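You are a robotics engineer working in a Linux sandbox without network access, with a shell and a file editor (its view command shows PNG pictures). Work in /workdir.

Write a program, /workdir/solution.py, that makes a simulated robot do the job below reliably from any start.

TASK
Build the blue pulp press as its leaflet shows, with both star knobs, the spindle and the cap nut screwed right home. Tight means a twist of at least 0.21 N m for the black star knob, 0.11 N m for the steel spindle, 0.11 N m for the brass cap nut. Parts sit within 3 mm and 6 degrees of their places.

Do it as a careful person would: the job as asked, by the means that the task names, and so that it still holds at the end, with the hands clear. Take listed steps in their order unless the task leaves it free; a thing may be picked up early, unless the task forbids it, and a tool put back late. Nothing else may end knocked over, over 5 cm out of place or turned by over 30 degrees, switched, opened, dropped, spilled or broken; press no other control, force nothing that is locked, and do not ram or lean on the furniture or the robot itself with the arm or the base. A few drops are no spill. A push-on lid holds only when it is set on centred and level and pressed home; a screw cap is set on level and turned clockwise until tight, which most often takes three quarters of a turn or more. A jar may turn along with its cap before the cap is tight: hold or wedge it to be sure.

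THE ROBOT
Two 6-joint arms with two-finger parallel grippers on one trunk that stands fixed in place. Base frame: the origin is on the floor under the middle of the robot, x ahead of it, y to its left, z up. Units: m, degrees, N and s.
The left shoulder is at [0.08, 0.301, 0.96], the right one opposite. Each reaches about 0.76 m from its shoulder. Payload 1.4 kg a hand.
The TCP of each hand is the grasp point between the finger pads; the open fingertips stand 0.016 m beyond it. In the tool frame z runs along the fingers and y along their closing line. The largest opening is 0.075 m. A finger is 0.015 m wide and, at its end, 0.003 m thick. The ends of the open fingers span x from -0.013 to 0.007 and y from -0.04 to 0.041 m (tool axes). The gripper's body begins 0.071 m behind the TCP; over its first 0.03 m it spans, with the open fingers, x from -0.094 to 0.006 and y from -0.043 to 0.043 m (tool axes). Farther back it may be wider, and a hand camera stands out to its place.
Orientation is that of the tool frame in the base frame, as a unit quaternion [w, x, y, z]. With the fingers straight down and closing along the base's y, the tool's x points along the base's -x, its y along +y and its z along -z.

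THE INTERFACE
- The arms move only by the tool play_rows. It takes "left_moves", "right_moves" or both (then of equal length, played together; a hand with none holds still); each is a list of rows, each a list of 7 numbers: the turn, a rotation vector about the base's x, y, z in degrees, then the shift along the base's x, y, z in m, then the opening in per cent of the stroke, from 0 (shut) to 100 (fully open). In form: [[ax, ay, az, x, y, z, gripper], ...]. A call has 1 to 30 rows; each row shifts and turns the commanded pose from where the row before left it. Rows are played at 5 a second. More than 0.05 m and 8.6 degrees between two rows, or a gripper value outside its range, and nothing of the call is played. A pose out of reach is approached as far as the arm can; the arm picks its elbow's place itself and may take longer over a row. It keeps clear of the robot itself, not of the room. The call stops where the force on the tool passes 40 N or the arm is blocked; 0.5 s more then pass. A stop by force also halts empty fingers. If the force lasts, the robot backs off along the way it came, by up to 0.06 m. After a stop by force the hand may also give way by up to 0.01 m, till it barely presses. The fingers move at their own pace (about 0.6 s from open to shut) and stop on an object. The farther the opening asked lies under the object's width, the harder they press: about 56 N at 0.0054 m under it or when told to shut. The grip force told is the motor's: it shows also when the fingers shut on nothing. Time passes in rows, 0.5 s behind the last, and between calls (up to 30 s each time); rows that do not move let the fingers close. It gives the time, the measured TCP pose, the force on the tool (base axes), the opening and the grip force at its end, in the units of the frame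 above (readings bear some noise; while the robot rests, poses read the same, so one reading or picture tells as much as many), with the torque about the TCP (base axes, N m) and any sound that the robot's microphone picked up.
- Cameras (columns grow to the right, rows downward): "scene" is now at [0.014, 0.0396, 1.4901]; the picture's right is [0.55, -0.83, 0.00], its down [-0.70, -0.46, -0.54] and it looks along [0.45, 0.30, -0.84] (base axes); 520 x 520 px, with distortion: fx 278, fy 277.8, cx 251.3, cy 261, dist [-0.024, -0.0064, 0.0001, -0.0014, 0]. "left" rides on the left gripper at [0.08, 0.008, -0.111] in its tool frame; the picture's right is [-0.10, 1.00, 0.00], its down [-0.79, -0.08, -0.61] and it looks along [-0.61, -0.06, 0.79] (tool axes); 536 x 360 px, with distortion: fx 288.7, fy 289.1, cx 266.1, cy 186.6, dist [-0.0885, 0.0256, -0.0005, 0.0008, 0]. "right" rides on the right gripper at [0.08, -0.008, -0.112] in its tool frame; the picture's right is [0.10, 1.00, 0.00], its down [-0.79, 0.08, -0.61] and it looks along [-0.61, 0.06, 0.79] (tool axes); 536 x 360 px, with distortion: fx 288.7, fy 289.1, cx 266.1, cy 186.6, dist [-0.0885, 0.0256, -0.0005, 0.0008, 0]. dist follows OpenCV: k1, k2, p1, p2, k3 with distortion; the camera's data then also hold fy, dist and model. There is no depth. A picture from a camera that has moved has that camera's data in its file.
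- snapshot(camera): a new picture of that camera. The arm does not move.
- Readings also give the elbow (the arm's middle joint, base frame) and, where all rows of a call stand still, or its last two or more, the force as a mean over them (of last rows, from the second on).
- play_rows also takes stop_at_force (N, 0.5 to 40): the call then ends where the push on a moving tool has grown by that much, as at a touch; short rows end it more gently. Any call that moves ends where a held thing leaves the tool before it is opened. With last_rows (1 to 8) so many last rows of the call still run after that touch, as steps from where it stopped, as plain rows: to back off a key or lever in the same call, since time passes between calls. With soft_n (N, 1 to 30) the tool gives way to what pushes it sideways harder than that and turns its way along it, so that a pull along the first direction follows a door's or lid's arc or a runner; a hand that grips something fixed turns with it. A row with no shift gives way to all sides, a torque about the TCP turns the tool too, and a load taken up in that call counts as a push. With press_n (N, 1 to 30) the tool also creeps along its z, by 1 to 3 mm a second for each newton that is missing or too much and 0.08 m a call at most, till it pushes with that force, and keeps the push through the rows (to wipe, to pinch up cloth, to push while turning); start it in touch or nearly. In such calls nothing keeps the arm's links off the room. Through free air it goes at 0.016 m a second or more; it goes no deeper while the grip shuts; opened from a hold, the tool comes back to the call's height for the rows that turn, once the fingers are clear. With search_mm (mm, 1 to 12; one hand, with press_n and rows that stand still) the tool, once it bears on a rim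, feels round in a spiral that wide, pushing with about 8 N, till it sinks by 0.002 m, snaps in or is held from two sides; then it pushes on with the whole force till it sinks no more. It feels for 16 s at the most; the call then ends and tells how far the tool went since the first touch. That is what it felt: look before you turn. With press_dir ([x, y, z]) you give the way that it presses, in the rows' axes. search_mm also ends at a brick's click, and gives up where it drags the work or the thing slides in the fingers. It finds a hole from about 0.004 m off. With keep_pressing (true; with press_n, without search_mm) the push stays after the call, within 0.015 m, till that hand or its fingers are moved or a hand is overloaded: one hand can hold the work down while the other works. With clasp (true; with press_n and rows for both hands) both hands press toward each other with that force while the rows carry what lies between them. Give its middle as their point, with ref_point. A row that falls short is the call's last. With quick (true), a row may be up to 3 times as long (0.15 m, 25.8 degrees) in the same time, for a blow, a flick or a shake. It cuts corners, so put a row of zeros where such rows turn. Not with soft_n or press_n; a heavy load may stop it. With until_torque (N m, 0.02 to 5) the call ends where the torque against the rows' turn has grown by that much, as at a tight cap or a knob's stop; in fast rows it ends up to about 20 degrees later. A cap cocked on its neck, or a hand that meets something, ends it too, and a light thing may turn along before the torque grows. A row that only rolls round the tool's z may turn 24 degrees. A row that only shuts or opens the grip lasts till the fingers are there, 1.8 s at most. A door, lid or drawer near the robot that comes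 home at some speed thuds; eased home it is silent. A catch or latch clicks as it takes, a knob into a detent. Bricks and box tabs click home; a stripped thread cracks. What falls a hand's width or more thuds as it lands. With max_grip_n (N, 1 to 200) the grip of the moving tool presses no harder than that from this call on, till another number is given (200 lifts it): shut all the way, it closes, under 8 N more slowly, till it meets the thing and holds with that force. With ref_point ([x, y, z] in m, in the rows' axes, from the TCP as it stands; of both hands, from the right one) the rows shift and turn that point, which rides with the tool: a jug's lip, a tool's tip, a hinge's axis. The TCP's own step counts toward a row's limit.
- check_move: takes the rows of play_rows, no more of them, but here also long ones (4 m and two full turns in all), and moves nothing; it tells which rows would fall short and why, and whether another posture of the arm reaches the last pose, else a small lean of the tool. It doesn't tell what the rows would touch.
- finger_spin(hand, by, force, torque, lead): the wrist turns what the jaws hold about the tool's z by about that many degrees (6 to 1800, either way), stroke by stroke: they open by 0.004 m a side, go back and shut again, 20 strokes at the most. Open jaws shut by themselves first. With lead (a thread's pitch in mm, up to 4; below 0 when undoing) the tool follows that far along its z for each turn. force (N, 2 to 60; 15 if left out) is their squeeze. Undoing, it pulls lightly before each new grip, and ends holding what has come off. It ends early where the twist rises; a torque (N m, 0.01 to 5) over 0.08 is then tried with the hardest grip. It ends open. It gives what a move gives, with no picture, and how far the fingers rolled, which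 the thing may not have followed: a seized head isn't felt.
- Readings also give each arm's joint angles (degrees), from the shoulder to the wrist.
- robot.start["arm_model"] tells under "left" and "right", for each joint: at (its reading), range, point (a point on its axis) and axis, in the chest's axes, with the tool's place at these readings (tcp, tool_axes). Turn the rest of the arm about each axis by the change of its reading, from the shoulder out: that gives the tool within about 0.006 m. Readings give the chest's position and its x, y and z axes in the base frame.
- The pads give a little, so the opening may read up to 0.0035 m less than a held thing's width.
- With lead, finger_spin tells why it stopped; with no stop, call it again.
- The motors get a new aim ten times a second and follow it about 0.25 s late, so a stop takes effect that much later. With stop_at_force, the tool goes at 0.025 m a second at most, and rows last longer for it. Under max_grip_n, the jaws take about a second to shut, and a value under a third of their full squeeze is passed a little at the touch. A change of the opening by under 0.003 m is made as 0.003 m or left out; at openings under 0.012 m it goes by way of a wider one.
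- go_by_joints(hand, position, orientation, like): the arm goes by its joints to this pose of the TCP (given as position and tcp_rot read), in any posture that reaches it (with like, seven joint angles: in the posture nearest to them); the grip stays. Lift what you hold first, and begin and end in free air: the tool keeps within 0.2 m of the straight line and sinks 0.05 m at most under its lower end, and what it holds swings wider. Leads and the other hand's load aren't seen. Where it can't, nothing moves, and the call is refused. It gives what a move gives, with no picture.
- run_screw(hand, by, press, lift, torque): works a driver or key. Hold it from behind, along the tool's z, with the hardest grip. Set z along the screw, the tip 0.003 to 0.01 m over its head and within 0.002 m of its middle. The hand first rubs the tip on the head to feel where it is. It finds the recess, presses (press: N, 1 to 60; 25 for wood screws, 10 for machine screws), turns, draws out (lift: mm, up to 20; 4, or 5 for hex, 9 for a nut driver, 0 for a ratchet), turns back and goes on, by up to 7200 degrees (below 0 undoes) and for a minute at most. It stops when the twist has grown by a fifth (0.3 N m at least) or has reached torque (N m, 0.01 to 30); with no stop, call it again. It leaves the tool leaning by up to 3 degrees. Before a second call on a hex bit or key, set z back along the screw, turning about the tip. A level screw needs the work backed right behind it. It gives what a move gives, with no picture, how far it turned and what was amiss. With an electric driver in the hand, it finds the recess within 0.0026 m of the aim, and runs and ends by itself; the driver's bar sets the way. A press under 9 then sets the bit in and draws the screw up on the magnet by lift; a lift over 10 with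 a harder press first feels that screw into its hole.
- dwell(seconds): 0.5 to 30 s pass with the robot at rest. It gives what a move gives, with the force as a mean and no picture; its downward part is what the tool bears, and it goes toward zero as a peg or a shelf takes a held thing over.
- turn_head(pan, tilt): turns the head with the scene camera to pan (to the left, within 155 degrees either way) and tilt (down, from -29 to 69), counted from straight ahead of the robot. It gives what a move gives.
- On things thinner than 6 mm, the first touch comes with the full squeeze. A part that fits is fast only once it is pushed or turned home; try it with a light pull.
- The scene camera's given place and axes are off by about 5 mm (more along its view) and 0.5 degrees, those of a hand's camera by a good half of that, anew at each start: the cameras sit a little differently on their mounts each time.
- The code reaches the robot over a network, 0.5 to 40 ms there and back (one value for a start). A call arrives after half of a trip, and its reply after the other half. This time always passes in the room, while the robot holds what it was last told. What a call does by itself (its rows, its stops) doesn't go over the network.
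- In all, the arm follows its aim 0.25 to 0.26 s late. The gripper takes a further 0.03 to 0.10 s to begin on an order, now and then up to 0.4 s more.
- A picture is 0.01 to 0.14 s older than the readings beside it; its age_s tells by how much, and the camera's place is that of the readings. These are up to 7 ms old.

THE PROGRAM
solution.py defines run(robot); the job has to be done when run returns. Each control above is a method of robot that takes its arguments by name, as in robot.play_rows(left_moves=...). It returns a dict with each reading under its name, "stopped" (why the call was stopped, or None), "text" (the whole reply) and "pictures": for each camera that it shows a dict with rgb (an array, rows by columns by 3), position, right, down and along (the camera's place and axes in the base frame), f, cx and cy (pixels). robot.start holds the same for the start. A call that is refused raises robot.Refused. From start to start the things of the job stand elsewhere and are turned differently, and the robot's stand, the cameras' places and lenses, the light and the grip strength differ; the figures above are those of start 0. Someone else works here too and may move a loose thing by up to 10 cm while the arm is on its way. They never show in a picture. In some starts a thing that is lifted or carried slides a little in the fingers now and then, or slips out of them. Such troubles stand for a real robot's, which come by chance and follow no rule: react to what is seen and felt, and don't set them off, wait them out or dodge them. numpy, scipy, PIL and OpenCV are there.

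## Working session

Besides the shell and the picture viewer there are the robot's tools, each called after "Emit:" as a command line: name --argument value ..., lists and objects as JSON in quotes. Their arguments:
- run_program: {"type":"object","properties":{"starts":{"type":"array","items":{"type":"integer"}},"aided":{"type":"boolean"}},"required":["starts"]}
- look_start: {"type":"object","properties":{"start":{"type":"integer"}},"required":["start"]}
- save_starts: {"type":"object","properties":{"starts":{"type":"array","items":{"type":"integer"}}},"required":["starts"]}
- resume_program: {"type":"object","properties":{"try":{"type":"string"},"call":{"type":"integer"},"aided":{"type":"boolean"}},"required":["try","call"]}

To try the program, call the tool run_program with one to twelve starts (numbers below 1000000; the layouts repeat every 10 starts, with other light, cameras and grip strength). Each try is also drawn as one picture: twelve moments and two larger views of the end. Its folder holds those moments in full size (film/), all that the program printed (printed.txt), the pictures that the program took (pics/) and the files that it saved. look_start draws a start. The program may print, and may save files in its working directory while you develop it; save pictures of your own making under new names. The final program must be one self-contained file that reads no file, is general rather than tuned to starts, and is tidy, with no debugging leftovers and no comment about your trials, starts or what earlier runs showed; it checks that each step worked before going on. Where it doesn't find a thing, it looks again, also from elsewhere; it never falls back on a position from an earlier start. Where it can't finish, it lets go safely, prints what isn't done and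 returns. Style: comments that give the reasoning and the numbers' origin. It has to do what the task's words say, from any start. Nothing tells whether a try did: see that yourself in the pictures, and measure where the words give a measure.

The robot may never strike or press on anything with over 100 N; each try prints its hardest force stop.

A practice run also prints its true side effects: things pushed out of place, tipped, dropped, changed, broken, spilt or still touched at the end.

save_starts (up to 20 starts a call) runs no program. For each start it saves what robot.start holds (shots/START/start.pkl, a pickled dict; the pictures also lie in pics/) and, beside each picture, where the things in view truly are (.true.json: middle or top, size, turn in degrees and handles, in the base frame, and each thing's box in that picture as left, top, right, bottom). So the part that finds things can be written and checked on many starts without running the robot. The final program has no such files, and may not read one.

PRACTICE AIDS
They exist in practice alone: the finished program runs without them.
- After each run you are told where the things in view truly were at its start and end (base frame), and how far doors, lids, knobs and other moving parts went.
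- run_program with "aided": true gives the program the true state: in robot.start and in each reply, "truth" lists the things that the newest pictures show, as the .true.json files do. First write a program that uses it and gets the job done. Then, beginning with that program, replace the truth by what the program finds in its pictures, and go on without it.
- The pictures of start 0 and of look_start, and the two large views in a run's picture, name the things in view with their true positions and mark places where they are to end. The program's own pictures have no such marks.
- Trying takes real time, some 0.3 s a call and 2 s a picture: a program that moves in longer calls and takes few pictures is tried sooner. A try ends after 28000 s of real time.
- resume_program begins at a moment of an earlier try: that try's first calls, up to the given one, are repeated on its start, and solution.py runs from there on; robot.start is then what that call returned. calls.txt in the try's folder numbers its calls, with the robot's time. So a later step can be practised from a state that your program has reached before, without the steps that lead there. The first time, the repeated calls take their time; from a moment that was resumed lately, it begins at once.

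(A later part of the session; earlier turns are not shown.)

```bash
cd /workdir && cat src/10_shapes.py src/20_parts.py
```

```text
"""Builds the blue pulp press in the order of its leaflet.

Lengths are in m and angles in degrees, but shapes are drawn up in mm. A pose is a
4 x 4 matrix; most functions also take whole stacks of them.
"""
import copy
import functools
import itertools
from typing import NamedTuple

import cv2
import numpy as np
from scipy.optimize import least_squares
from scipy.sparse.csgraph import dijkstra
from scipy.spatial import ConvexHull, cKDTree
from scipy.spatial.distance import cdist
from scipy.spatial.transform import Rotation

MM = 0.001


# ---------------------------------------------------------------------------- poses

def shift(x=0.0, y=0.0, z=0.0):
    x, y, z = np.broadcast_arrays(x, y, z)
    T = np.tile(np.eye(4), x.shape + (1, 1))
    T[..., :3, 3] = np.stack([x, y, z], -1)
    return T


def turn(axis, degrees):
    a = np.radians(degrees)
    i, j = {"x": (1, 2), "y": (2, 0), "z": (0, 1)}[axis]
    T = np.tile(np.eye(4), np.shape(a) + (1, 1))
    T[..., i, i] = T[..., j, j] = np.cos(a)
    T[..., j, i], T[..., i, j] = np.sin(a), -np.sin(a)
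    return T


def pose(R, p):
    T = shift(*np.moveaxis(np.asarray(p, float), -1, 0))
    T[..., :3, :3] = R
    return T


def inverse(T):
    R = np.swapaxes(T[..., :3, :3], -1, -2)
    return pose(R, -(R @ T[..., :3, 3:])[..., 0])


def squared(T):
    """T with its axes at right angles again; rounding errors would grow with each update."""
    U, _, V = np.linalg.svd(T[:3, :3])
    return pose(U @ V, T[:3, 3])


def carried(T, points):
    """Points of the frame T, in the frame that T is given in."""
    moved = np.asarray(points) @ np.swapaxes(T[..., :3, :3], -1, -2)
    return moved + (T[..., :3, 3] if np.ndim(points) == 1 else T[..., None, :3, 3])


def nudged(T, twist):
    """T turned about its own origin (twist[:3]) and shifted (twist[3:]), in outer axes."""
    R = Rotation.from_rotvec(twist[..., :3], degrees=True).as_matrix()
    return pose(R @ T[..., :3, :3], T[..., :3, 3] + twist[..., 3:])


def gap(A, B):
    """The twist that takes pose A to pose B."""
    R = B[..., :3, :3] @ np.swapaxes(A[..., :3, :3], -1, -2)
    return np.concatenate([Rotation.from_matrix(R).as_rotvec(degrees=True),
                           B[..., :3, 3] - A[..., :3, 3]], -1)


def norm(v):
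    return np.sqrt(np.sum(np.square(v), -1))


def unit(v):
    return v / (norm(v)[..., None] + 1e-12)


def bearing(v):
    return np.degrees(np.arctan2(v[..., 1], v[..., 0]))


def wrapped(angle, period=360):
    return (angle + period / 2) % period - period / 2


def lean(T):
    """Angle between a pose's z and the vertical."""
    return np.degrees(np.arccos(np.clip(T[..., 2, 2], -1, 1)))


def grid(*axes):
    return [a.ravel() for a in np.meshgrid(*axes, indexing="ij")]


class Frame:
    """A pose that may ride on another: a part on the press or in a hand, a hand's camera."""

    def __init__(self, local, parent=None):
        self.local, self.parent = local, parent

    @property
    def T(self):
        return self.local if self.parent is None else self.parent.T @ self.local

    @T.setter
    def T(self, T):
        self.local = squared(T if self.parent is None else inverse(self.parent.T) @ T)

    def attach(self, parent):
        T, self.parent = self.T, parent
        self.T = T

    def chain(self):
        return [self] + (self.parent.chain() if self.parent else [])


# --------------------------------------------------------------------------- solids
# One description of each thing serves for its edges in a picture, for what it hides
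# and for the room that the arms have to leave it.

EDGE_STEP = 2 * MM      # about 3 px in a hand's close view: samples are near independent


def steps(length, least=2):
    """Evenly spread fractions along an edge."""
    n = max(least, int(length / EDGE_STEP))
    return (np.arange(n)[:, None] + 0.5) / n


class Tube:
    """A cylinder or cone about z. `seen` lists the edges worth matching: the rims at its
    bottom and top, the bore's rims over and under, and the sides."""

    def __init__(self, z0, z1, r, bore=0, top=None, at=np.eye(4), seen="btous"):
        self.z0, self.z1, self.r0, self.bore = z0 * MM, z1 * MM, r * MM, bore * MM
        self.r1 = self.r0 if top is None else top * MM
        self.at, self.seen = at, seen

    def radius(self, z):
        return self.r0 + (self.r1 - self.r0) * (z - self.z0) / (self.z1 - self.z0)

    @staticmethod
    def ring(r, z):
        a = 2 * np.pi * steps(2 * np.pi * r, 12)
        c, s = np.cos(a), np.sin(a)
        return np.c_[r * c, r * s, z + 0 * a], np.c_[-s, c, 0 * a]

    def rims(self):
        for key, r, z in (("b", self.r0, self.z0), ("t", self.r1, self.z1),
                          ("o", self.bore, self.z1), ("u", self.bore, self.z0)):
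            if key in self.seen and r > 0:
                yield self.ring(r, z)

    def skin(self):
        heights = np.linspace(self.z0, self.z1, 2 + int((self.z1 - self.z0) / (15 * MM)))
        return np.concatenate([self.ring(self.radius(z), z)[0][::4] for z in heights])

    def sides(self, eye):
        r, d = self.radius(eye[2]), norm(eye[:2])
        if "s" in self.seen and abs(r) < d:
            for a in np.arctan2(eye[1], eye[0]) + np.array([-1, 1]) * np.arccos(r / d):
                u = np.array([np.cos(a), np.sin(a)])
                yield segment(np.r_[self.r0 * u, self.z0], np.r_[self.r1 * u, self.z1])

    def blocks(self, P, D, slack):
        """Whether the segments from P to P + D run through it, deeper than `slack`."""
        dz = np.where(np.abs(D[:, 2]) < 1e-9, 1e-9, D[:, 2])
        ends = (np.array([[self.z0 + slack], [self.z1 - slack]]) - P[:, 2]) / dz
        t0, t1 = np.maximum(ends.min(0), 0), np.minimum(ends.max(0), 1)
        p, d = P[:, :2], D[:, :2]
        nearest = np.clip(-(p * d).sum(1) / ((d * d).sum(1) + 1e-15), t0, t1)
        t = np.stack([t0, nearest, t1])
        r = norm(p + d * t[..., None])
        inside = (r < self.radius(P[:, 2] + t * dz) - slack).any(0)
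        return (t1 > t0) & inside & (r.max(0) > (self.bore + slack if self.bore else -1))

    def distance(self, P):
        r, z = norm(P[:, :2]), P[:, 2]
        aside = r - self.radius(np.clip(z, self.z0, self.z1))
        return outside(np.maximum(aside, self.bore - r) if self.bore else aside,
                       np.maximum(z - self.z1, self.z0 - z))


class Hull:
    """The convex body round some points, with no edges to match."""

    def __init__(self, corners, at=np.eye(4)):
        self.corners, self.at = np.array(corners) * MM, at
        self.planes = np.unique(ConvexHull(self.corners).equations.round(9), axis=0)

    def rims(self):
        return ()

    def sides(self, eye):
        return ()

    def skin(self):
        return self.corners

    def blocks(self, P, D, slack):
        rate = D @ self.planes[:, :3].T
        rate[np.abs(rate) < 1e-9] = 1e-9
        t = -(P @ self.planes[:, :3].T + self.planes[:, 3] + slack) / rate
        return np.where(rate < 0, t, 0).max(1) < np.where(rate > 0, t, 1).min(1).clip(None, 1)

    def distance(self, P):
        return (P @ self.planes[:, :3].T + self.planes[:, 3]).max(1)


class Prism(Hull):
    """A convex outline drawn up along z."""

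    def __init__(self, z0, z1, outline, at=np.eye(4), seen="bts"):
        super().__init__([(x, y, z) for z in (z0, z1) for x, y in outline], at)
        self.loops, self.seen = self.corners.reshape(2, -1, 3), seen

    def rims(self):
        for key, loop in zip("bt", self.loops):
            if key in self.seen:
                sides = np.roll(loop, -1, 0) - loop
                run = np.r_[0, np.cumsum(norm(sides))]
                along = steps(run[-1])[:, 0] * run[-1]
                i = np.searchsorted(run, along) - 1
                yield loop[i] + unit(sides[i]) * (along - run[i])[:, None], unit(sides[i])

    def sides(self, eye):
        if "s" in self.seen:
            low, high = self.loops
            a = wrapped(bearing(low - eye) - bearing(low.mean(0) - eye))
            for i in (a.argmin(), a.argmax()):
                yield segment(low[i], high[i])

    def skin(self):
        return np.concatenate([self.corners] + [P[::5] for P, _ in self.rims()])


class Outline(Hull):
    """A line of edges that hides nothing."""

    def __init__(self, corners, at=np.eye(4)):
        self.corners, self.at = np.array(corners) * MM, at

    def rims(self):
        return [segment(a, b) for a, b in zip(self.corners, self.corners[1:])]

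    def blocks(self, P, D, slack):
        return np.zeros(len(P), bool)

    def distance(self, P):
        return np.ones(len(P))


def segment(a, b):
    t = steps(norm(b - a))
    return a + t * (b - a), np.tile(unit(b - a), (len(t), 1))


def outside(a, b):
    """Distance from a body, given the distances across it and along it."""
    return np.where((a > 0) & (b > 0), np.hypot(a, b), np.maximum(a, b))


def rounded(centres, r):
    """Outline round circles of radius r whose centres are listed anticlockwise."""
    c = np.array(centres, float)
    facing = bearing(np.roll(c, -1, 0) - c) - 90
    points = []
    for centre, start, end in zip(c, np.roll(facing, 1), facing):
        a = np.radians(start + np.linspace(0, (end - start) % 360, 5))
        points += list(centre + r * np.c_[np.cos(a), np.sin(a)])
    return points


def box(x0, x1, y0, y1, r=0):
    corners = [(x1 - r, y0 + r), (x1 - r, y1 - r), (x0 + r, y1 - r), (x0 + r, y0 + r)]
    return rounded(corners, r) if r else corners


def at(x=0, y=0, z=0):
    return shift(x * MM, y * MM, z * MM)


class Shape:
    """Solids that make up one rigid thing."""

    def __init__(self, *solids):
        self.solids = [(s, inverse(s.at)) for s in solids]
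        self.skin = np.concatenate([carried(s.at, s.skin()) for s in solids])
        self.centre = (self.skin.min(0) + self.skin.max(0)) / 2
        self.radius = norm(self.skin - self.centre).max()
        self.rims = [(np.zeros((0, 3)),) * 2]
        for s in solids:
            middle = s.skin().mean(0)[2]
            for P, tangent in s.rims():
                # Where a rim only runs through a neighbouring solid there is no edge.
                probe = carried(s.at, P + [0, 0, MM] * np.sign(middle - P[:, 2:]))
                open_ = np.ones(len(P), bool)
                for other, back in self.solids:
                    if other is not s:
                        open_ &= other.distance(carried(back, probe)) > -0.1 * MM
                self.rims.append((carried(s.at, P[open_]), tangent[open_] @ s.at[:3, :3].T))

    def edges(self, eye):
        """Points on its edges as seen from `eye`, and the edges' directions there."""
        found = self.rims + [(carried(s.at, P), tangent @ s.at[:3, :3].T)
                             for s, back in self.solids for P, tangent in s.sides(carried(back, eye))]
        return [np.concatenate(a) for a in zip(*found)]

    def hides(self, P, eye):
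        hidden = np.zeros(len(P), bool)
        near = np.flatnonzero(passing(P, eye, self.centre[None])[:, 0] < self.radius + MM)
        for s, back in self.solids if len(near) else ():
            Q = carried(back, P[near])
            hidden[near] |= s.blocks(Q, carried(back, eye) - Q, 0.3 * MM)
        return hidden

    def distance(self, P):
        return np.min([s.distance(carried(back, P)) for s, back in self.solids], 0)


def passing(P, eye, centres):
    """How near the lines of sight from `eye` to the points P pass the centres."""
    D, C = P - eye, centres - eye
    along, length = D @ C.T, (D * D).sum(1)[:, None] + 1e-12
    t = np.clip(along / length, 0, 1)
    return np.sqrt(np.maximum((C * C).sum(1) - 2 * t * along + t * t * length, 0))


class Thing(Frame):
    def __init__(self, name, shape, T, parent=None):
        super().__init__(T, parent)
        self.name, self.shape = name, shape

    def hides(self, P, eye):
        back = inverse(self.T)
        return self.shape.hides(carried(back, P), carried(back, eye))


# ------------------------------------------------------------------------ the press
# Sizes in mm, measured in close pictures of the parts. Each part's origin is the middle
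# of its underside as it sits in the press. The base's x runs through both rods and its
# tongue points along -y.

RODS = (-75, 75)
ROD_TOP = 176
CUP_RING = -82.4

SHAPES = {
    "base": Shape(
        Prism(0, 11.5, box(-97.7, 97.7, -53.7, 53.7, 18), seen="bt"),
        Prism(0, 11.5, box(-30.8, 30.8, -112.7, 0, 18), seen="bt"),
        Tube(11.5, 16.8, 24.5, 22.4, at=at(y=CUP_RING), seen="o"),
        Tube(11.5, 46, 39.2, top=30.3, seen="bs"),
        Tube(46, 52.5, 48.4, seen=""),
        Tube(46, 61, 51.7, 48.2, seen="btos"),
        *[Tube(11.5, 62, 15.4, top=11.9, at=at(x)) for x in RODS],
        *[Tube(62, ROD_TOP, 4, at=at(x), seen="ts") for x in RODS]),
    "cup": Shape(Tube(1.4, 32.4, 20, 19.9, top=23, seen="btos"), Tube(0, 2, 19, seen="")),
    "dish": Shape(
        Tube(0, 21.6, 46, 43, seen="btos"), Tube(0, 4, 43, seen="t"), Tube(4, 13, 3, seen="s"),
        Tube(45, 74.4, 5, at=at(z=7.3) @ turn("x", 90), seen="ts"),
        *[Prism(4, 12, box(35, 43, -4, 4), at=turn("z", a), seen="")
          for a in (45, 135, 225, 315)]),
    "disc": Shape(Tube(0, 14, 29, 4.1)),
    "basket": Shape(Tube(0, 60, 34, 31)),
    "ram": Shape(Tube(0, 8, 30), Tube(8, 60, 10.6)),
    "pillar": Shape(Tube(0, 80, 10, 5.3)),
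    "yoke": Shape(
        Prism(0, 18, box(-66, -10, -10, 10), seen="bt"),
        Prism(0, 18, box(10, 66, -10, 10), seen="bt"),
        Tube(0, 18, 17.9, 8, seen="bts"), Tube(18, 22, 13, 9, seen="btos"),
        *[Tube(0, 18, 14.9, 4.5, at=at(x)) for x in RODS]),
    "knob": Shape(
        Prism(7, 21, rounded([(10.8 * np.sin(a), -10.8 * np.cos(a))
                              for a in np.radians(range(0, 360, 72))], 5.7)),
        Tube(0, 7, 9, seen="bs"), Tube(20.5, 21, 4, seen="t")),
    "spindle": Shape(
        Tube(0, 2, 4.8, top=6.4, seen="b"), Tube(2, 37, 6.5, seen="s"), Tube(37, 53, 14.2),
        Tube(53, 76, 4.9, seen="ts"), Tube(76, 86, 2.9, seen="ts")),
    "wheel": Shape(Tube(0.5, 7.5, 40, 31), Tube(0, 23.7, 13.1, 5.4, seen="tos")),
    "nut": Shape(Tube(0, 12, 12.5), Tube(12, 15.8, 11.1, top=9, seen="s"),
                 Tube(15.8, 19.6, 9, top=3, seen="s")),
    "holder": Shape(
        Prism(0, 7.5, box(-26, 26, -75, 75, 6), seen="bt"),
        Tube(7.5, 47, 14, 8, at=at(y=52), seen="btos"),
        *[Tube(7.5, 30, 3.5, at=at(y=y), seen="") for y in (-4, -54)]),
    "leaflet": Shape(
        Prism(-8, 0, box(-213, 213, -5, 320), at=at(z=6) @ turn("x", 56), seen=""),
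        Outline([(-213, 100, 0), (-213, 0, 0), (213, 0, 0), (213, 100, 0)],
                at=at(z=6) @ turn("x", 52))),
}


class Part(NamedTuple):
    """How a part is held and where it goes; lengths in mm."""
    pinch: float        # height at which the fingers take it
    width: float        # its width there
    squeeze: float      # N
    weight: float       # N, from its size and material
    host: str           # the part that guides it to its place
    seats: list         # that place, in the host's frame
    entry: float        # height over the seat at which the host begins to guide it
    play: float         # how far off centre it still goes in
    turns: int = 0      # how many turned positions look and fit alike; 0 for a round part
    thread: float = 0   # height over the seat at which it stops sliding and must be turned
    pitch: float = 0
    tight: float = 0    # N m, as the task asks


# In the order of the leaflet.
PARTS = {
    "cup": Part(24, 45, 12, 0.2, "base", [at(y=CUP_RING, z=11.5)], 5.3, 2),
    "dish": Part(16, 6, 40, 0.8, "base", [at(z=52.5)], 8.5, 2, turns=1),
    "disc": Part(12.5, 58, 25, 0.3, "dish", [at(z=4)], 9, 1),
    "basket": Part(48, 68, 25, 0.8, "dish", [at(z=4)], 14, 1),
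    "ram": Part(54, 21, 30, 0.3, "basket", [at(z=14)], 46, 1),
    "pillar": Part(60, 20, 30, 0.5, "base", [at(x, z=62) for x in RODS], ROD_TOP - 62, 1.3),
    "yoke": Part(15, 36, 40, 0.8, "base", [at(z=142)], ROD_TOP - 142, 0.8, turns=2),
    "knob": Part(15.5, 32, 20, 0.2, "base", [at(x, z=160) for x in RODS], ROD_TOP - 160, 1,
                 thread=7.5, pitch=1.25, tight=0.21),
    "spindle": Part(47, 29, 30, 0.8, "yoke", [at(z=-15)], 37, 1, thread=28, pitch=4, tight=0.11),
    "wheel": Part(21, 26, 30, 0.4, "spindle", [at(z=53)], 33, 1),
    "nut": Part(14, 25, 20, 0.3, "spindle", [at(z=77)], 9, 1, thread=6, pitch=1, tight=0.11),
}
```

```bash
cd /workdir && cat src/30_kinematics.py src/40_vision.py
```

```text
# ----------------------------------------------------------------------- the arms' build
# From robot.start["arm_model"]. Of the seven joints that are read, the third never moves;
# the other six are: swing, shoulder, elbow, and the wrist's pitch, yaw and roll.
# `side` is 1 for the left arm and -1 for the right, its mirror image.

SIDES = {"left": 1, "right": -1}
LOWEST = np.array([-148, -88, 2, -88, 2, -118.0])
HIGHEST = np.array([173, 118, 175, 88, 178, 118.0])
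UPPER_ARM, FOREARM, WRIST = 0.264, np.hypot(0.245, 0.06), 0.074
CROOK = np.degrees(np.arctan2(0.06, 0.245))     # the elbow's reading with the arm straight
TOOL = shift(0.044, 0, 0.1663)                  # the TCP, from where yaw and roll axes meet
STIFFNESS = np.radians([80, 80, 80, 10, 10, 10])    # N m a degree, from force against lag
DOWN = turn("y", 180)                           # fingers down, camera towards -x
WIDEST = 0.075


def shoulder(side):
    return np.array([0.06, 0.3 * side, 0.96])


def links(side, q):
    """The frames that follow the six joints. Each link lies along its frame's z."""
    q = np.moveaxis(q, -1, 0)
    swing = shift(*shoulder(side)) @ turn("z", -side * q[0])
    upper = swing @ shift(0.02) @ turn("y", q[1])
    fore = upper @ shift(z=UPPER_ARM) @ turn("y", q[2] - CROOK)
    pitch = fore @ shift(z=FOREARM) @ turn("y", q[3] + CROOK)
    yaw = pitch @ shift(z=WRIST) @ turn("x", -side * (q[4] - 90))
    return swing, upper, fore, pitch, yaw, yaw @ turn("z", -side * q[5])


def tool_pose(side, q):
    return links(side, q)[5] @ TOOL


def jacobian(side, q, point=None):
    """The tool's twist (at `point`, else at the TCP) for one degree of each joint."""
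    frames = links(side, q)
    point = (frames[5] @ TOOL)[:3, 3] if point is None else point
    columns = []
    for T, axis, sign in zip(frames, (2, 1, 1, 1, 0, 2), (-side, 1, 1, 1, -side, -side)):
        w = sign * T[:3, axis]
        columns.append(np.r_[w, np.radians(np.cross(w, point - T[:3, 3]))])
    return np.array(columns).T


def joints_for(side, T):
    """Joint angles for a tool pose, elbow up. Out of reach, the arm comes out straight."""
    x, z = T[..., :3, 0], T[..., :3, 2]
    wrist = (T @ inverse(TOOL))[..., :3, 3] - shoulder(side)
    swing = turn("z", bearing(wrist))
    out, across = swing[..., :3, 0], swing[..., :3, 1]
    pitch = np.arctan2((z * out).sum(-1), z[..., 2]) % (2 * np.pi)
    a = norm(wrist[..., :2]) - 0.02 - WRIST * np.sin(pitch)
    b = wrist[..., 2] - WRIST * np.cos(pitch)
    bend = np.arccos(np.clip((a * a + b * b - UPPER_ARM ** 2 - FOREARM ** 2)
                             / (2 * UPPER_ARM * FOREARM), -1, 1))
    lift = np.arctan2(a, b) - np.arctan2(FOREARM * np.sin(bend),
                                         UPPER_ARM + FOREARM * np.cos(bend))
    yaw = np.arccos(np.clip(-side * (z * across).sum(-1), -1, 1))
    x0 = (swing @ turn("y", np.degrees(pitch)))[..., :3, 0]
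    roll = -side * np.arctan2((np.cross(x0, x) * z).sum(-1), (x0 * x).sum(-1))
    lift, bend, pitch, yaw, roll = np.degrees([lift, bend, pitch, yaw, roll])
    return np.stack([-side * bearing(wrist), lift, bend + CROOK,
                     pitch - lift - bend - CROOK, yaw, roll], -1)


def leeway(q):
    """Degrees to the nearest joint limit. An elbow within 10 degrees of straight counts as
    one, for there the robot's own solution strays, and so does a wrist near gimbal lock."""
    low = np.maximum(LOWEST, [-180, -180, CROOK + 10, -180, 15, -180])
    high = np.minimum(HIGHEST, [180, 180, 180, 180, 165, 180])
    return np.minimum(q - low, high - q).min(-1)


# The hand in its tool frame, in mm, measured in pictures. A finger is a wedge; its sections
# are (z, back edge's x, thickness), and its front face lies at x = 7.
FINGER = [(16, -6, 3), (-12, -30, 7.5), (-54, -67, 25), (-70, -80, 25)]
# The left hand's finger outlines as its camera sees them, y counted from each pad's face.
FINGER_OUTLINES = {
    -1: [(-38, -1.1, -22.4), (-5.6, 0.6, 13.9), (5.7, 0, 16.3), (7.1, -2.2, 15.7),
         (7.1, -7.1, -11.6), (6.9, -24.8, -53.4), (7, -24.7, -61)],
    1: [(-29.8, 1, -13.6), (-5.9, 0.2, 14.9), (5.5, 0.6, 17.1), (6.8, 2.9, 16.5),
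        (7.2, 7.6, -11.7), (6.5, 24, -49.2), (4.7, 25.3, -66)]}


def hand_shape(opening):
    """Fingers and rail, for what they hide."""
    solids = [Prism(-90, -66, box(-94, 8, -50, 50), seen="")]
    for sign in (-1, 1):
        for pair in zip(FINGER, FINGER[1:]):
            solids.append(Hull([(x, sign * y, z) for z, back, thick in pair
                                for x in (back - 1, 8) for y in (0, thick + 1)],
                               shift(y=sign * opening / 2)))
    return Shape(*solids)


def finger_outlines(side, opening):
    return Shape(*[Outline(np.array(line) * [1, side, 1], shift(y=sign * side * opening / 2))
                   for sign, line in FINGER_OUTLINES.items()])


def finger_balls(opening):
    balls = []
    for z in (14, 7, -1, -11, -23, -37, -51, -63):
        back, thick = (np.interp(-z, [-f[0] for f in FINGER], [f[i] for f in FINGER])
                       for i in (1, 2))
        r = max(thick / 2, 2)
        for x in np.linspace(back + r, 7 - r, 3 if z > 5 else 4):
            balls += [(x, sign * (opening / MM / 2 + r), z, r) for sign in (-1, 1)]
    return np.array(balls) * MM


def body_balls(side):
    """Balls (x, y, z, radius) that cover the arm short of its fingers, link by link."""
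    hand = [(x, y, -80, 13) for x in (-4, -24, -44, -64, -84) for y in (-34, -12, 12, 34)]
    hand += [(-44, 0, -105, 30), (-44, 0, -135, 30), (-82, 0, -97, 16),
             (87, 8 * side, -120, 19), (62, 6 * side, -123, 8), (45, 4 * side, -124, 8),
             (28, 3 * side, -125, 8), (10, 0, -125, 10)]
    upper = [(0, 0, z, 48) for z in (150, 205, 264)]
    fore = [(-58 * (1 - z / 252), 0, z, 40) for z in range(0, 250, 50)] + [(0, 0, 252, 43)]
    pitch = [(0, 0, 74, 35), (-55, 0, 74, 37), (-45, 0, 30, 30)]
    return [np.array(b) * MM for b in (upper, fore, pitch, hand)]


def arm_balls(side, q, extra=np.zeros((0, 4))):
    """The arm as balls in the base frame, with `extra` ones that ride on the tool."""
    frames = links(side, q)
    upper, fore, pitch, hand = body_balls(side)
    groups = [(frames[1], upper), (frames[2], fore), (frames[3], pitch),
              (frames[5] @ TOOL, np.r_[hand, extra])]
    return (np.concatenate([carried(T, b[:, :3]) for T, b in groups], -2),
            np.concatenate([b[:, 3] for _, b in groups]))


# The robot's own trunk: the beam that carries both shoulders and the post of its head.
TRUNK = Thing("trunk", Shape(Prism(700, 905, box(-70, 155, -430, 430), seen=""),
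                             Tube(900, 1450, 45, at=at(-30), seen="")), np.eye(4))


# --------------------------------------------------------------------------- pictures

class View:
    """A picture, the frame of its camera, and the hands and arms that stood in its way."""

    def __init__(self, picture, camera, hands, balls):
        self.rgb, self.camera, self.hands, self.balls = picture["rgb"], camera, hands, balls
        self.focal = np.array([picture["f"], picture["fy"]])
        self.middle = np.array([picture["cx"], picture["cy"]])
        self.lens = picture["dist"]
        self.size = np.array(self.rgb.shape[1::-1])
        self.slope = slopes(self.rgb)

    @property
    def eye(self):
        return self.camera.T[:3, 3]

    def project(self, P):
        """Pixels of points; those behind the camera or far aside land outside the picture."""
        C = carried(inverse(self.camera.T), P)
        xy = C[..., :2] / np.maximum(C[..., 2:], 1e-6)
        x, y, rr = xy[..., 0], xy[..., 1], np.square(xy).sum(-1)
        k1, k2, p1, p2, k3 = self.lens
        bent = (xy * (1 + rr * (k1 + rr * (k2 + rr * k3)))[..., None]
                + np.stack([2 * p1 * x * y + p2 * (rr + 2 * x * x),
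                            2 * p2 * x * y + p1 * (rr + 2 * y * y)], -1))
        return np.where((rr < 2.2)[..., None], bent * self.focal + self.middle, -99.0)

    def inside(self, uv):
        return ((uv > 3) & (uv < self.size - 4)).all(-1)

    def shows(self, P, things):
        """Which of the points are in the picture with nothing in front of them."""
        shown = self.inside(self.project(P))
        shown[shown] = in_sight(P[shown], self.eye, self.hands + list(things), self.balls)
        return shown

    def edges(self, thing, things):
        """A thing's visible edge points, their pixels, the normals there, and how much each
        counts: samples that lie within 3 px of each other tell nothing new."""
        T = thing.T
        P, tangent = thing.shape.edges(carried(inverse(T), self.eye))
        P, tangent = carried(T, P), tangent @ T[:3, :3].T
        shown = self.shows(P, things)
        P, tangent = P[shown], tangent[shown]
        uv = self.project(P)
        along = (self.project(P + 0.1 * EDGE_STEP * tangent) - uv) * 10
        return P, uv, unit(along)[:, ::-1] * [-1, 1], np.minimum(norm(along) / 3, 1)

    def contrast(self, uv, normal):
        """The colour's slope across and along the expected edges."""
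        gx, gy = (sampled(g, uv) for g in self.slope)
        nx, ny = normal[..., :1], normal[..., 1:]
        return norm(gx * nx + gy * ny), norm(gx * ny - gy * nx)

    def match(self, uv, normal, reach):
        """Offset to the best edge within `reach` px along each normal, and its clearness."""
        offsets = np.arange(-reach, reach + 0.01, 0.5)
        a, b = self.contrast(uv[:, None] + offsets[:, None] * normal[:, None], normal[:, None])
        peak = np.zeros(a.shape, bool)
        peak[:, 1:-1] = (a[:, 1:-1] > a[:, :-2]) & (a[:, 1:-1] >= a[:, 2:])
        merit = (peak & (a > 1.5 * b)) * np.minimum(a, CLEAR_EDGE)
        merit = merit * np.exp(-2 * (offsets / reach) ** 2)
        i, j = np.arange(len(uv)), merit.argmax(1).clip(1, len(offsets) - 2)
        before, top, after = a[i, j - 1], a[i, j], a[i, j + 1]
        summit = 0.25 * (before - after) / np.minimum(before - 2 * top + after, -1e-9)
        found = merit[i, j] > 0
        return (np.where(found, offsets[j] + summit, 0),
                found * np.clip((top - FAINT_EDGE) / (CLEAR_EDGE - FAINT_EDGE), 0, 1))


# Slopes as a share of the local brightness for each px: the cameras' grain stays under the
# first figure, and the outline of a white part on the white table reaches about half the second.
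FAINT_EDGE, CLEAR_EDGE = 0.02, 0.09


def slopes(rgb):
    smooth = cv2.GaussianBlur(rgb.astype(np.float32), (0, 0), 0.7)
    level = cv2.GaussianBlur(smooth.mean(2), (0, 0), 3)[..., None] + 30
    return [cv2.Scharr(smooth, -1, *d) / (32 * level) for d in ((1, 0), (0, 1))]


def sampled(image, uv):
    """An image's values at a table of pixels."""
    return cv2.remap(image, uv.astype(np.float32), None, cv2.INTER_LINEAR)


def in_sight(P, eye, things, balls):
    clear = (passing(P, eye, balls[:, :3]) > balls[:, 3]).all(1)
    for thing in things:
        clear[clear] = ~thing.hides(P[clear], eye)
    return clear


def spread(turns=(0, 0, 0), shifts=(0, 0, 0)):
    """How far a frame may be off: one column of twist for each unit of its prior."""
    return np.diag(np.r_[np.broadcast_to(turns, 3), np.broadcast_to(shifts, 3) * MM])


def fit(views, subjects, things, freedom, reaches=(8, 8, 5, 5, 3, 3, 2, 2)):
    """Moves the frames in `freedom` till the subjects' edges lie on those of the pictures.

    `things` may hide them. Returns the share of each subject's edges that was found, the
    length of edge in view (in samples), and each frame's remaining covariance.
    """
    ends = np.cumsum([A.shape[1] for A in freedom.values()])
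    blocks = {frame: slice(end - A.shape[1], end)
              for (frame, A), end in zip(freedom.items(), ends)}
    state = np.zeros(ends[-1])
    for reach in reaches:
        rows, offsets, weights = [np.zeros((0, len(state)))], [[]], [[]]
        found, in_view = dict.fromkeys(subjects, 0), dict.fromkeys(subjects, 1e-9)
        for view, thing in itertools.product(views, subjects):
            P, uv, normal, share = view.edges(thing, things)
            if len(P) == 0:
                continue
            offset, clear = view.match(uv, normal, reach)
            found[thing] += share @ ((np.abs(offset) < 1) * np.minimum(4 * clear, 1))
            in_view[thing] += share.sum()
            pull = np.stack([((view.project(P + 1e-5 * e) - uv) * normal).sum(1) / 1e-5
                             for e in np.eye(3)], 1)
            J = np.zeros((len(P), len(state)))
            for sign, chain in ((1, thing.chain()), (-1, view.camera.chain())):
                for frame in (f for f in chain if f in freedom):
                    lever = np.radians(np.cross(P - frame.T[:3, 3], pull))
                    J[:, blocks[frame]] += sign * np.c_[lever, pull] @ freedom[frame]
            rows.append(J), offsets.append(offset), weights.append(share * clear)
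        J, offset, weight = map(np.concatenate, (rows, offsets, weights))
        step = np.zeros(len(state))
        for _ in range(4):
            w = weight / (1 + ((offset - J @ step) / (reach / 4)) ** 2)
            information = J.T @ (J * w[:, None]) + np.eye(len(state))
            step = np.linalg.solve(information, J.T @ (w * offset) - state)
        state += step
        changes = {f: inverse(f.T) @ nudged(f.T, A @ step[blocks[f]]) for f, A in freedom.items()}
        for frame, change in changes.items():
            frame.local = squared(frame.local @ change)
    doubt = np.linalg.inv(information)
    return ({t: found[t] / in_view[t] for t in subjects}, in_view,
            {f: A @ doubt[blocks[f], blocks[f]] @ A.T for f, A in freedom.items()})


def hunt(views, subjects, things, frame, twists):
    """Gives `frame` the one of many small twists that lays most edges on the pictures'."""
    motions = nudged(frame.T, twists) @ inverse(frame.T)
    merit = np.zeros(len(twists))
    for view in views:
        riding = frame in view.camera.chain()
        for thing in subjects:
            P, _, normal, share = view.edges(thing, things)
            every = max(1, len(P) // 120)
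            if len(P):
                uv = view.project(carried(inverse(motions) if riding else motions, P[::every]))
                a, b = view.contrast(uv, normal[None, ::every])
                merit += every * np.clip(a - b, 0, CLEAR_EDGE / 2) @ share[::every]
    frame.T = nudged(frame.T, twists[merit.argmax()])


def twist_grid(*directions):
    """All sums of multiples: each direction is (twist, how many times either way)."""
    counts = grid(*[np.arange(-n, n + 1) for _, n in directions])
    return sum(np.outer(c, twist) for c, (twist, _) in zip(counts, directions))


def turning(axis, degrees, about=np.zeros(3)):
    """A small turn as a twist; `about` is its centre, from the frame's origin."""
    return degrees * np.r_[axis, np.radians(np.cross(about, axis))]


def sliding(axis, mm):
    return np.r_[0, 0, 0, np.asarray(axis) * mm * MM]
```

```bash
cd /workdir && cat src/45_search.py src/50_arm.py
```

```text
# ------------------------------------------------------------ finding things on the table

# Ranges of brightness, warmth (log red over blue) and greenness, with the table as white.
MATERIALS = {
    "blue": ((0.15, 0.6), (-1.1, -0.4), (-0.05, 0.22)),
    "wood": ((0.4, 1.05), (0.35, 0.95), (-0.02, 0.14)),
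    "brass": ((0.3, 1.3), (0.45, 2.5), (0.14, 0.8)),
    "red": ((0.15, 0.55), (0.6, 1.7), (-0.8, -0.22)),
    "black": ((-1, 0.35), (-0.25, 0.25), (-0.12, 0.18)),
    "steel": ((0.2, 2), (-0.25, 0.25), (-0.06, 0.22)),
    "white": ((0.55, 1.5), (-0.12, 0.12), (-0.06, 0.06)),
}
MADE_OF = dict(base="blue", yoke="blue", holder="wood", ram="wood", nut="brass", wheel="red",
               knob="black", cup="white", disc="white", dish="steel", basket="steel",
               pillar="steel", spindle="steel")


def tints(view, centre):
    """A picture's brightness, warmth and greenness against the table round `centre`."""
    x, y = grid(*[np.linspace(-0.3, 0.3, 40)] * 2)
    P = centre + np.c_[x, y, 0 * x]
    smooth = cv2.GaussianBlur(view.rgb.astype(np.float32), (0, 0), 0.8)
    uv = view.project(P[view.shows(P, [])])
    seen = sampled(smooth, uv[None])[0] if len(uv) > 50 else smooth.reshape(-1, 3)
    seen = seen[np.argsort(seen.sum(1))]
    rgb = smooth / np.median(seen[int(0.55 * len(seen)):int(0.9 * len(seen))], 0)
    r, g, b = np.log(rgb + 0.02).transpose(2, 0, 1)
    return np.dstack([rgb.mean(2), r - b, g - (r + b) / 2])


def likeness(tint, material):
    """1 inside a material's ranges, fading to 0 just outside."""
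    low, high = np.array(MATERIALS[material], np.float32).T
    return np.clip(1 - (np.maximum(low - tint, tint - high) / [0.08, 0.1, 0.04]).max(-1), 0, 1)


def innards(shape):
    """Points well inside a shape: from any side they show its colour."""
    low, high = shape.skin.min(0), shape.skin.max(0)
    P = np.random.default_rng(0).uniform(low, high, (4000, 3))
    depth = -shape.distance(P)
    return P[depth > min(0.5 * depth.max(), 3 * MM)][:40]


class Chart:
    """Pictures laid on level planes over the table and averaged. An edge or a colour stays
    sharp only on the plane at its own height, so a shape can be slid over all of them."""

    CELL = 2 * MM

    def __init__(self, views, origin, size, known=()):
        self.views, self.origin = views, origin
        self.cells = (np.array(size) / (4 * self.CELL)).astype(int) * 4
        self.tints = [tints(v, origin[:3, 3]) for v in views]
        self.open = [self.unblocked(v, known) for v in views]
        self.layers = {}

    def place(self, i, j, z=0.0):
        """The pose of cell (i, j), which counts along the origin's x and y."""
        middle = (self.cells - 1) / 2
        return self.origin @ shift((i - middle[0]) * self.CELL, (j - middle[1]) * self.CELL, z)

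    def unblocked(self, view, known):
        """Where a picture shows neither the robot itself nor things that are known."""
        u, v = grid(*[np.arange(2, n, 4.0) for n in view.size])
        lens = np.c_[np.diag(view.focal), view.middle]
        xy = cv2.undistortPoints(np.c_[u, v][:, None], np.r_[lens, [[0, 0, 1]]], view.lens)[:, 0]
        rays = unit(np.c_[xy, np.ones(len(xy))]) @ view.camera.T[:3, :3].T
        far = (view.eye[2] - self.origin[2, 3]) / np.maximum(-rays[:, 2:], 0.2)
        clear = in_sight(view.eye + rays * far, view.eye, view.hands + list(known), view.balls)
        clear = cv2.erode(np.float32(clear.reshape(len(set(u)), -1).T), np.ones((3, 3)),
                          borderValue=0)
        return cv2.resize(clear, tuple(view.size))

    def laid(self, z):
        """For each picture, its pixels on the plane at height z and how much they count."""
        i, j = np.meshgrid(*[np.arange(1.5, n, 4) for n in self.cells], indexing="ij")
        P = self.place(i, j, z)[..., :3, 3]
        for view, clear in zip(self.views, self.open):
            uv = view.project(P).astype(np.float32)
            sight = view.eye - P
            detail = view.focal[0] * MM * np.sqrt(np.abs(sight[..., 2]) / norm(sight) ** 3)
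            weight = cv2.erode(np.float32(sampled(clear, uv) * np.minimum(detail, 0.8)),
                               np.ones((3, 3)))
            yield [cv2.resize(a, tuple(self.cells[::-1])) for a in (uv, weight)]

    def layer(self, z, cue):
        """The mean over the pictures of a cue on the plane at z mm."""
        if (z, cue) not in self.layers:
            total, weights = 0, 0.05
            for view, tint, (uv, weight) in zip(self.views, self.tints, self.laid(z * MM)):
                if cue == "edges":
                    # Complex numbers, their angle twice that of the edge's normal.
                    gy, gx = slopes(sampled(view.rgb, uv))
                    xx, yy, xy = (cv2.GaussianBlur((a * b).sum(2), (0, 0), 0.7)
                                  for a, b in ((gx, gx), (gy, gy), (gx, gy)))
                    value = (xx - yy + 2j * xy) / (xx + yy + (2 * FAINT_EDGE) ** 2)
                elif cue == "glints":
                    # Bare steel is full of small lights and darks; shadows are smooth.
                    busy = np.minimum(np.hypot(*map(norm, view.slope)) / CLEAR_EDGE, 1)
                    bare = cv2.erode(np.float32(likeness(tint, "steel")), np.ones((3, 3)))
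                    value = sampled(cv2.GaussianBlur(busy * bare, (0, 0), 1), uv)
                elif cue == "vivid":
                    value = np.float32(norm(sampled(tint, uv)[..., 1:] - [0, 0.05]) > 0.4)
                else:
                    value = likeness(sampled(tint, uv), cue)
                total, weights = total + value * weight, weights + weight
            self.layers[z, cue] = np.complex64(total / weights)
        return self.layers[z, cue]

    def slide(self, cue, P, factors=1):
        """For each cell, the mean of a cue at points P from it, each times its factor."""
        total, step = np.zeros(self.cells, np.complex64), 4 if cue == "edges" else 8
        for p, factor in zip(P, np.complex64(factors * np.ones(len(P)))):
            layer = self.layer(step * int(round(p[2] / MM / step)), cue)
            d = np.rint(p[:2] / self.CELL).astype(int).clip(-self.cells, self.cells)
            here, there = (tuple(map(slice, np.maximum(e, 0), self.cells + np.minimum(e, 0)))
                           for e in (-d, d))
            total[here] += layer[there] * factor
        return total.real / len(P)

    def candidates(self, name, rest, yaws, count):
        """The likeliest poses of a part that rests as in `rest`, turned by one of the yaws."""
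        shape = SHAPES[name]
        above = carried(inverse(rest), carried(rest, shape.centre) + [0, 0, 1])
        P, tangent = shape.edges(above)
        keep = ~shape.hides(P, above) & (np.abs(tangent @ rest[2, :3]) < 0.4)
        every = 1 + keep.sum() // 100
        P, tangent, inner = P[keep][::every], tangent[keep][::every], innards(shape)
        a = np.linspace(0, 2 * np.pi, 30, endpoint=False)
        round_it = shape.centre + np.c_[0 * a, 30 * np.sin(a), 58 * np.cos(a)] * MM
        merit = []
        for T in turn("z", np.array(yaws, float)) @ rest:
            if name == "spindle":
                # It mirrors the table and is too small to show an outline from afar.
                merit.append(self.slide("glints", carried(T, inner))
                             - self.slide("glints", carried(T, round_it)))
            else:
                factors = -np.exp(-2j * np.radians(bearing(tangent @ T[:3, :3].T)))
                hue = self.slide(MADE_OF[name], carried(T, inner[:12]))
                merit.append(self.slide("edges", carried(T, P), factors) * np.minimum(hue / 0.6, 1))
        best, yaw, found = np.max(merit, 0), np.array(yaws)[np.argmax(merit, 0)], []
        while len(found) < count and best.max() > 0.03:
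            i, j = np.unravel_index(best.argmax(), best.shape)
            found.append(self.place(i, j) @ turn("z", yaw[i, j]) @ rest)
            cv2.circle(best, (int(j), int(i)), int(0.6 * shape.radius / self.CELL), 0, -1)
        return found

    def colour_share(self, thing, things):
        """How much of a thing has its material's colour, where it is in sight."""
        P, shares = carried(thing.T, innards(thing.shape)), [[0]]
        for view, tint in zip(self.views, self.tints):
            uv = view.project(P[view.shows(P, things)])
            if len(uv):
                shares.append(likeness(sampled(tint, uv[None])[0], MADE_OF[thing.name]))
        return np.concatenate(shares).mean()


# The spindle mirrors the table, so its outline is faint. But its highlights run round the
# thread and along collar and shaft, and next to it the picture is quiet.
HIGHLIGHTS = Shape(
    *[solid for solid, _ in SHAPES["spindle"].solids],
    *[Tube(z, z + 1, 6.6, seen="b") for z in range(4, 36, 4)],
    *[Outline([(r, 0, z0), (r, 0, z1)], turn("z", a))
      for r, z0, z1, step in ((14.3, 38, 52, 36), (5, 55, 75, 60)) for a in range(0, 360, step)])
HALO = Shape(Tube(-4, 33, 10.5), Tube(33, 57, 18.5), Tube(57, 90, 8.5))


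def spindle_merits(view, things, poses, moves):
    """A table of the evidence for the spindle at each pose, shifted by each of the moves.
    It counts in edge samples: about 60 in a good close view, and up to 25 by chance."""
    gx, gy = view.slope
    xx, yy, xy = (cv2.GaussianBlur((a * b).sum(2), (0, 0), 1)
                  for a, b in ((gx, gx), (gy, gy), (gx, gy)))
    energy = (xx + yy) / 2
    lines = np.dstack([(xx - yy) / 2, xy]) / (energy + (1.5 * FAINT_EDGE) ** 2)[..., None]
    busy = energy / (energy + (2 * FAINT_EDGE) ** 2)
    merits = np.zeros((len(poses), len(moves)))
    for merit, T in zip(merits, poses):
        marks, halo = Thing("", HIGHLIGHTS, T), Thing("", HALO, T)
        P, _, normal, share = view.edges(marks, things + [marks])
        if len(P):
            twice = np.radians(2 * bearing(normal[::2]))
            seen = sampled(lines, view.project(P[::2] + moves[:, None]))
            merit += (seen[..., 0] * np.cos(twice) + seen[..., 1] * np.sin(twice) - 0.1) @ share[::2] * 2
        P, _, _, share = view.edges(halo, things)
        outline = np.flatnonzero(~halo.hides(P + (P - view.eye) / 2, view.eye))[::3]
        if len(outline):
            merit -= (sampled(busy, view.project(P[outline] + moves[:, None])) - 0.2) @ share[outline] * 3
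    return merits


# ----------------------------------------------------------------------- moving an arm

class Mishap(Exception):
    """A step went wrong in a way that a fresh attempt may put right."""


class Lost(Mishap):
    """A thing has to be looked for before the next attempt."""

    def __init__(self, thing, why):
        super().__init__(why)
        self.thing = thing


class Arm:
    """One arm, driven joint by joint.

    The robot follows rows of tool poses, but its errors belong to the joints: each reads a
    fixed angle wrong (`offset`) and trails its aim by its friction, and the whole arm sits a
    little askew on the trunk (`stand`). So all motion is planned in true joint angles, and
    the aim leads each moving joint by the lag that it will have.
    """

    PLAY = np.array([0.18, 0.06, 0, 0.03, 0.09, 0.07])      # a link trails its motor by this
    SCATTER = np.array([0.04, 0.1, 0.1, 0.35, 0.25, 0.2])   # of a joint's smallest moves

    def __init__(self, robot, name):
        self.robot, self.name, self.side = robot, name, SIDES[name]
        self.offset, self.held = np.zeros(6), None
        self.stand = self.usual_stand = np.eye(4)
        self.learnt = np.zeros((2, 6))      # lag beyond the usual, going down and going up
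        self.way, self.reading, self.trail = np.ones(6), 0, 0
        self.read(robot.start)
        self.aim, self.asked = self.reading, WIDEST
        self.mount = inverse(self.hand.T) @ camera_pose(robot.start["pictures"][name])

    def read(self, reply):
        w, x, y, z = reply[self.name + "_tcp_rot"]
        T = pose(Rotation.from_quat([x, y, z, w]).as_matrix(), reply[self.name + "_position"])
        before, self.reading = self.reading, joints_for(self.side, T)
        self.trail = np.clip(self.trail + self.reading - before, -self.PLAY, self.PLAY)
        self.opening = max(reply[self.name + "_grip_width"], 0)
        self.renew()

    def renew(self):
        """A new frame for the hand, so that earlier pictures keep theirs."""
        self.q = self.reading + self.offset - self.trail
        self.hand = Frame(self.pose(self.q))
        if self.held:
            self.held.parent = self.hand

    def believe(self):
        """Keeps, for the moves near here, what a picture has shown of the hand's pose."""
        self.stand = self.hand.T @ inverse(tool_pose(self.side, self.q))

    def pose(self, q):
        return self.stand @ tool_pose(self.side, q)

    def joints(self, T):
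        return joints_for(self.side, inverse(self.stand) @ T)

    def balls(self, q, *riders):
        centres, radii = arm_balls(self.side, q, *riders)
        return carried(self.stand, centres), radii

    def leeway(self, q):
        return leeway(q - self.offset)

    def lead(self, q, way, push=np.zeros(6)):
        """Degrees by which the aim must lead joints that move `way` (1, -1, or 0 to rest in
        the middle of their friction). The shoulder's friction grows with the reach. `push`
        is a twist and a force to bear on the work, besides the weight of what is held."""
        T = self.pose(q)
        reach = norm((T[:3, 3] - shoulder(self.side))[:2])
        friction = np.array([0.45, 0.3 + 2.4 * reach, 1.0, 0.8, 0.85, 0.8])
        if self.held:
            weight = np.array([0, 0, PARTS[self.held.name].weight])
            lever = carried(T @ self.held.local, self.held.shape.centre) - T[:3, 3]
            push = push + np.r_[np.cross(lever, weight), weight]
        effort = jacobian(self.side, q).T @ np.r_[push[:3], np.degrees(push[3:])] / STIFFNESS
        learnt = self.learnt.mean(0) + way * (self.learnt[1] - self.learnt[0]) / 2
        return way * (friction + self.PLAY) + learnt + effort

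    def play(self, aims, rest=0, **options):
        """Sends aims (joint angles as read) as rows, split to stay within a row's limits.
        Tells whether the torque that the options may name has ended them."""
        grip, rows = 100 * self.asked / WIDEST, []
        poses = tool_pose(self.side, np.array([self.aim, *aims]))
        for step in gap(poses[:-1], poses[1:]) if len(aims) else ():
            n = 1 + int(max(norm(step[:3]) / 8.55, norm(step[3:]) / 0.049))
            rows += [[*(step / n), grip]] * n
        rows += [[0] * 6 + [grip]] * rest
        calls = -(-len(rows) // 30)
        for i in range(calls):
            part = rows[i * len(rows) // calls:(i + 1) * len(rows) // calls]
            reply = self.robot.play_rows(**{self.name + "_moves": part}, **options)
            self.read(reply)
            if reply["stopped"]:
                self.aim = self.reading
                if "until_torque" in options and any(why in reply["stopped"] for why in ("torque", "left the tool")):
                    return True
                raise Mishap(f"the {self.name} arm {reply['stopped']}")
        if len(aims):
            self.aim = aims[-1]
        return False

    def aims_along(self, path, push=np.zeros(6)):
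        """The aims for a path of true angles. Friction holds a joint best that has under 0.1
        degrees to go in all, if its aim leaves it in peace."""
        aims, reached, way = [], self.q, np.zeros(6)
        for q in path:
            moves = np.abs(q - reached) > np.where((q - reached) * way > 0, 0, 0.1)
            way = np.where(moves, np.sign(q - reached), way)
            reached = np.where(moves, q, reached)
            aims.append(np.where(way, reached - self.offset, self.reading)
                        + self.lead(q, way, push))
        self.way = way
        return aims

    def paced(self, corners, pace):
        """Rows through the corners that start and end gently. At a pace of 1 the fastest
        row takes the hand 35 mm or turns a joint 7 degrees."""
        Q = np.array([self.q, *corners])
        steps = np.diff(Q, axis=0)
        travel = [norm(jacobian(self.side, q + d / 2)[3:] @ d) for q, d in zip(Q, steps)]
        cost = np.maximum(np.array(travel) / 0.035, np.abs(steps).max(1) / 7) / pace + 1e-6
        run = np.r_[0, np.cumsum(cost)]
        rows = np.arange(4 + int(run[-1])) + 0.5
        done = np.cumsum(np.minimum(np.minimum(rows / 3, rows[::-1] / 4), 1))
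        return np.stack([np.interp(run[-1] * done / done[-1], run, q) for q in Q.T], 1)

    def move(self, corners, pace=1.0, free=True, rest=3, push=np.zeros(6), **options):
        """Moves through joint angles. In free air, what is left over teaches the lags."""
        path = self.paced(corners, pace)
        lately = path[-1] - (path[-5] if len(path) > 4 else self.q)
        stopped = self.play(self.aims_along(path, push), rest, **options)
        if free:
            self.learn(path[-1], lately * self.way > 0.4, 0.5)
        return stopped

    def relax(self):
        """Puts the aims in the middle of the joints' friction, where nothing creeps."""
        self.play([self.reading + self.lead(self.q, np.zeros(6))])

    def learn(self, goal, joints, gain):
        miss = np.clip(goal - self.q, -1, 1) * joints
        self.learnt[(self.way > 0).astype(int), np.arange(6)] += gain * miss
        self.learnt = self.learnt.clip(-1.5, 1.5)

    def trim(self, goal, slack, point=np.zeros(3), tries=12):
        """Nudges the tool's `point` to within `slack` (a twist) of its place at the pose
        `goal`. A joint sticks and then jumps, so only those move whose gain outweighs their
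        scatter (which grows by a fifth of the step), and from rest they are first aimed a little short."""
        subsets = np.array(list(itertools.product((False, True), repeat=6)))
        way, short = np.zeros(6), np.zeros(6)
        for tried in range(tries + 1):
            here = self.hand.T @ shift(*point)
            miss = gap(here, goal @ shift(*point)) / slack
            if np.abs(miss).max() < 1 or tried == tries:
                break
            J = jacobian(self.side, self.q, here[:3, 3]) / slack[:, None]
            lever, Js = norm(J.T), J * subsets[:, None]
            Jt = np.swapaxes(Js, 1, 2)
            moves = np.linalg.solve(Jt @ Js + np.diag((0.2 * lever) ** 2), Jt @ miss[:, None])[..., 0]
            cost = (norm(moves @ J.T - miss) ** 2
                    + norm(lever * np.hypot(subsets * self.SCATTER, 0.2 * moves)) ** 2)
            step = moves[1 + cost[1:].argmin()]
            going_on, way = np.sign(step) == way, np.sign(step)
            rested = self.reading + self.lead(self.q, 0.75 * way) + 0.7 * step
            creep = self.aim + way * np.maximum(0.8 * np.abs(step), 0.06 + short)
            before = self.q
            self.play([np.where(going_on & (way != 0), creep, rested)], 2)
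            short = np.where((self.q - before) * way < 0.05, 0.08, 0)
        self.relax()
        return np.abs(miss).max()

    def sunk(self, q, depth, point):
        """The angles q with the shoulder moved so far that the tool's `point` is lower."""
        rate = jacobian(self.side, q, carried(self.pose(q), point))[5, 1]
        return q - [0, depth / rate, 0, 0, 0, 0]

    def sink(self, depth, point):
        """The last millimetres down are left to the shoulder, while friction holds the other
        joints: that way nothing jumps aside."""
        self.move([self.sunk(self.q, depth, point)], 0.05, free=False)

    def line(self, goal):
        """Joint angles along a straight line from here to a tool pose."""
        twist = gap(self.hand.T, goal)
        n = 2 + int(max(norm(twist[3:]) / 0.01, norm(twist[:3]) / 4))
        return self.joints(nudged(self.hand.T, np.outer(np.linspace(0, 1, n)[1:], twist)))

    def rise(self, height, pace=0.3):
        """Straight up, as far as the joints allow."""
        path = self.line(shift(z=height) @ self.hand.T)
        path = path[np.cumprod(self.leeway(path) > -2) > 0]
        if len(path):
            self.move(path, pace, free=False)

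    def grip(self, opening, force=200):
        self.asked = min(opening, WIDEST)
        self.play([], 1, max_grip_n=force)

    def riders(self, opening=None):
        """Balls for the fingers and for what they hold, in the tool's frame."""
        balls = finger_balls(self.opening if opening is None else opening)
        if self.held:
            skin = carried(self.held.local, self.held.shape.skin)
            balls = np.r_[balls, np.c_[skin, np.zeros(len(skin))]]
        return balls


def camera_pose(picture):
    axes = np.array([picture["right"], picture["down"], picture["along"]]).T
    return squared(pose(axes, picture["position"]))
```

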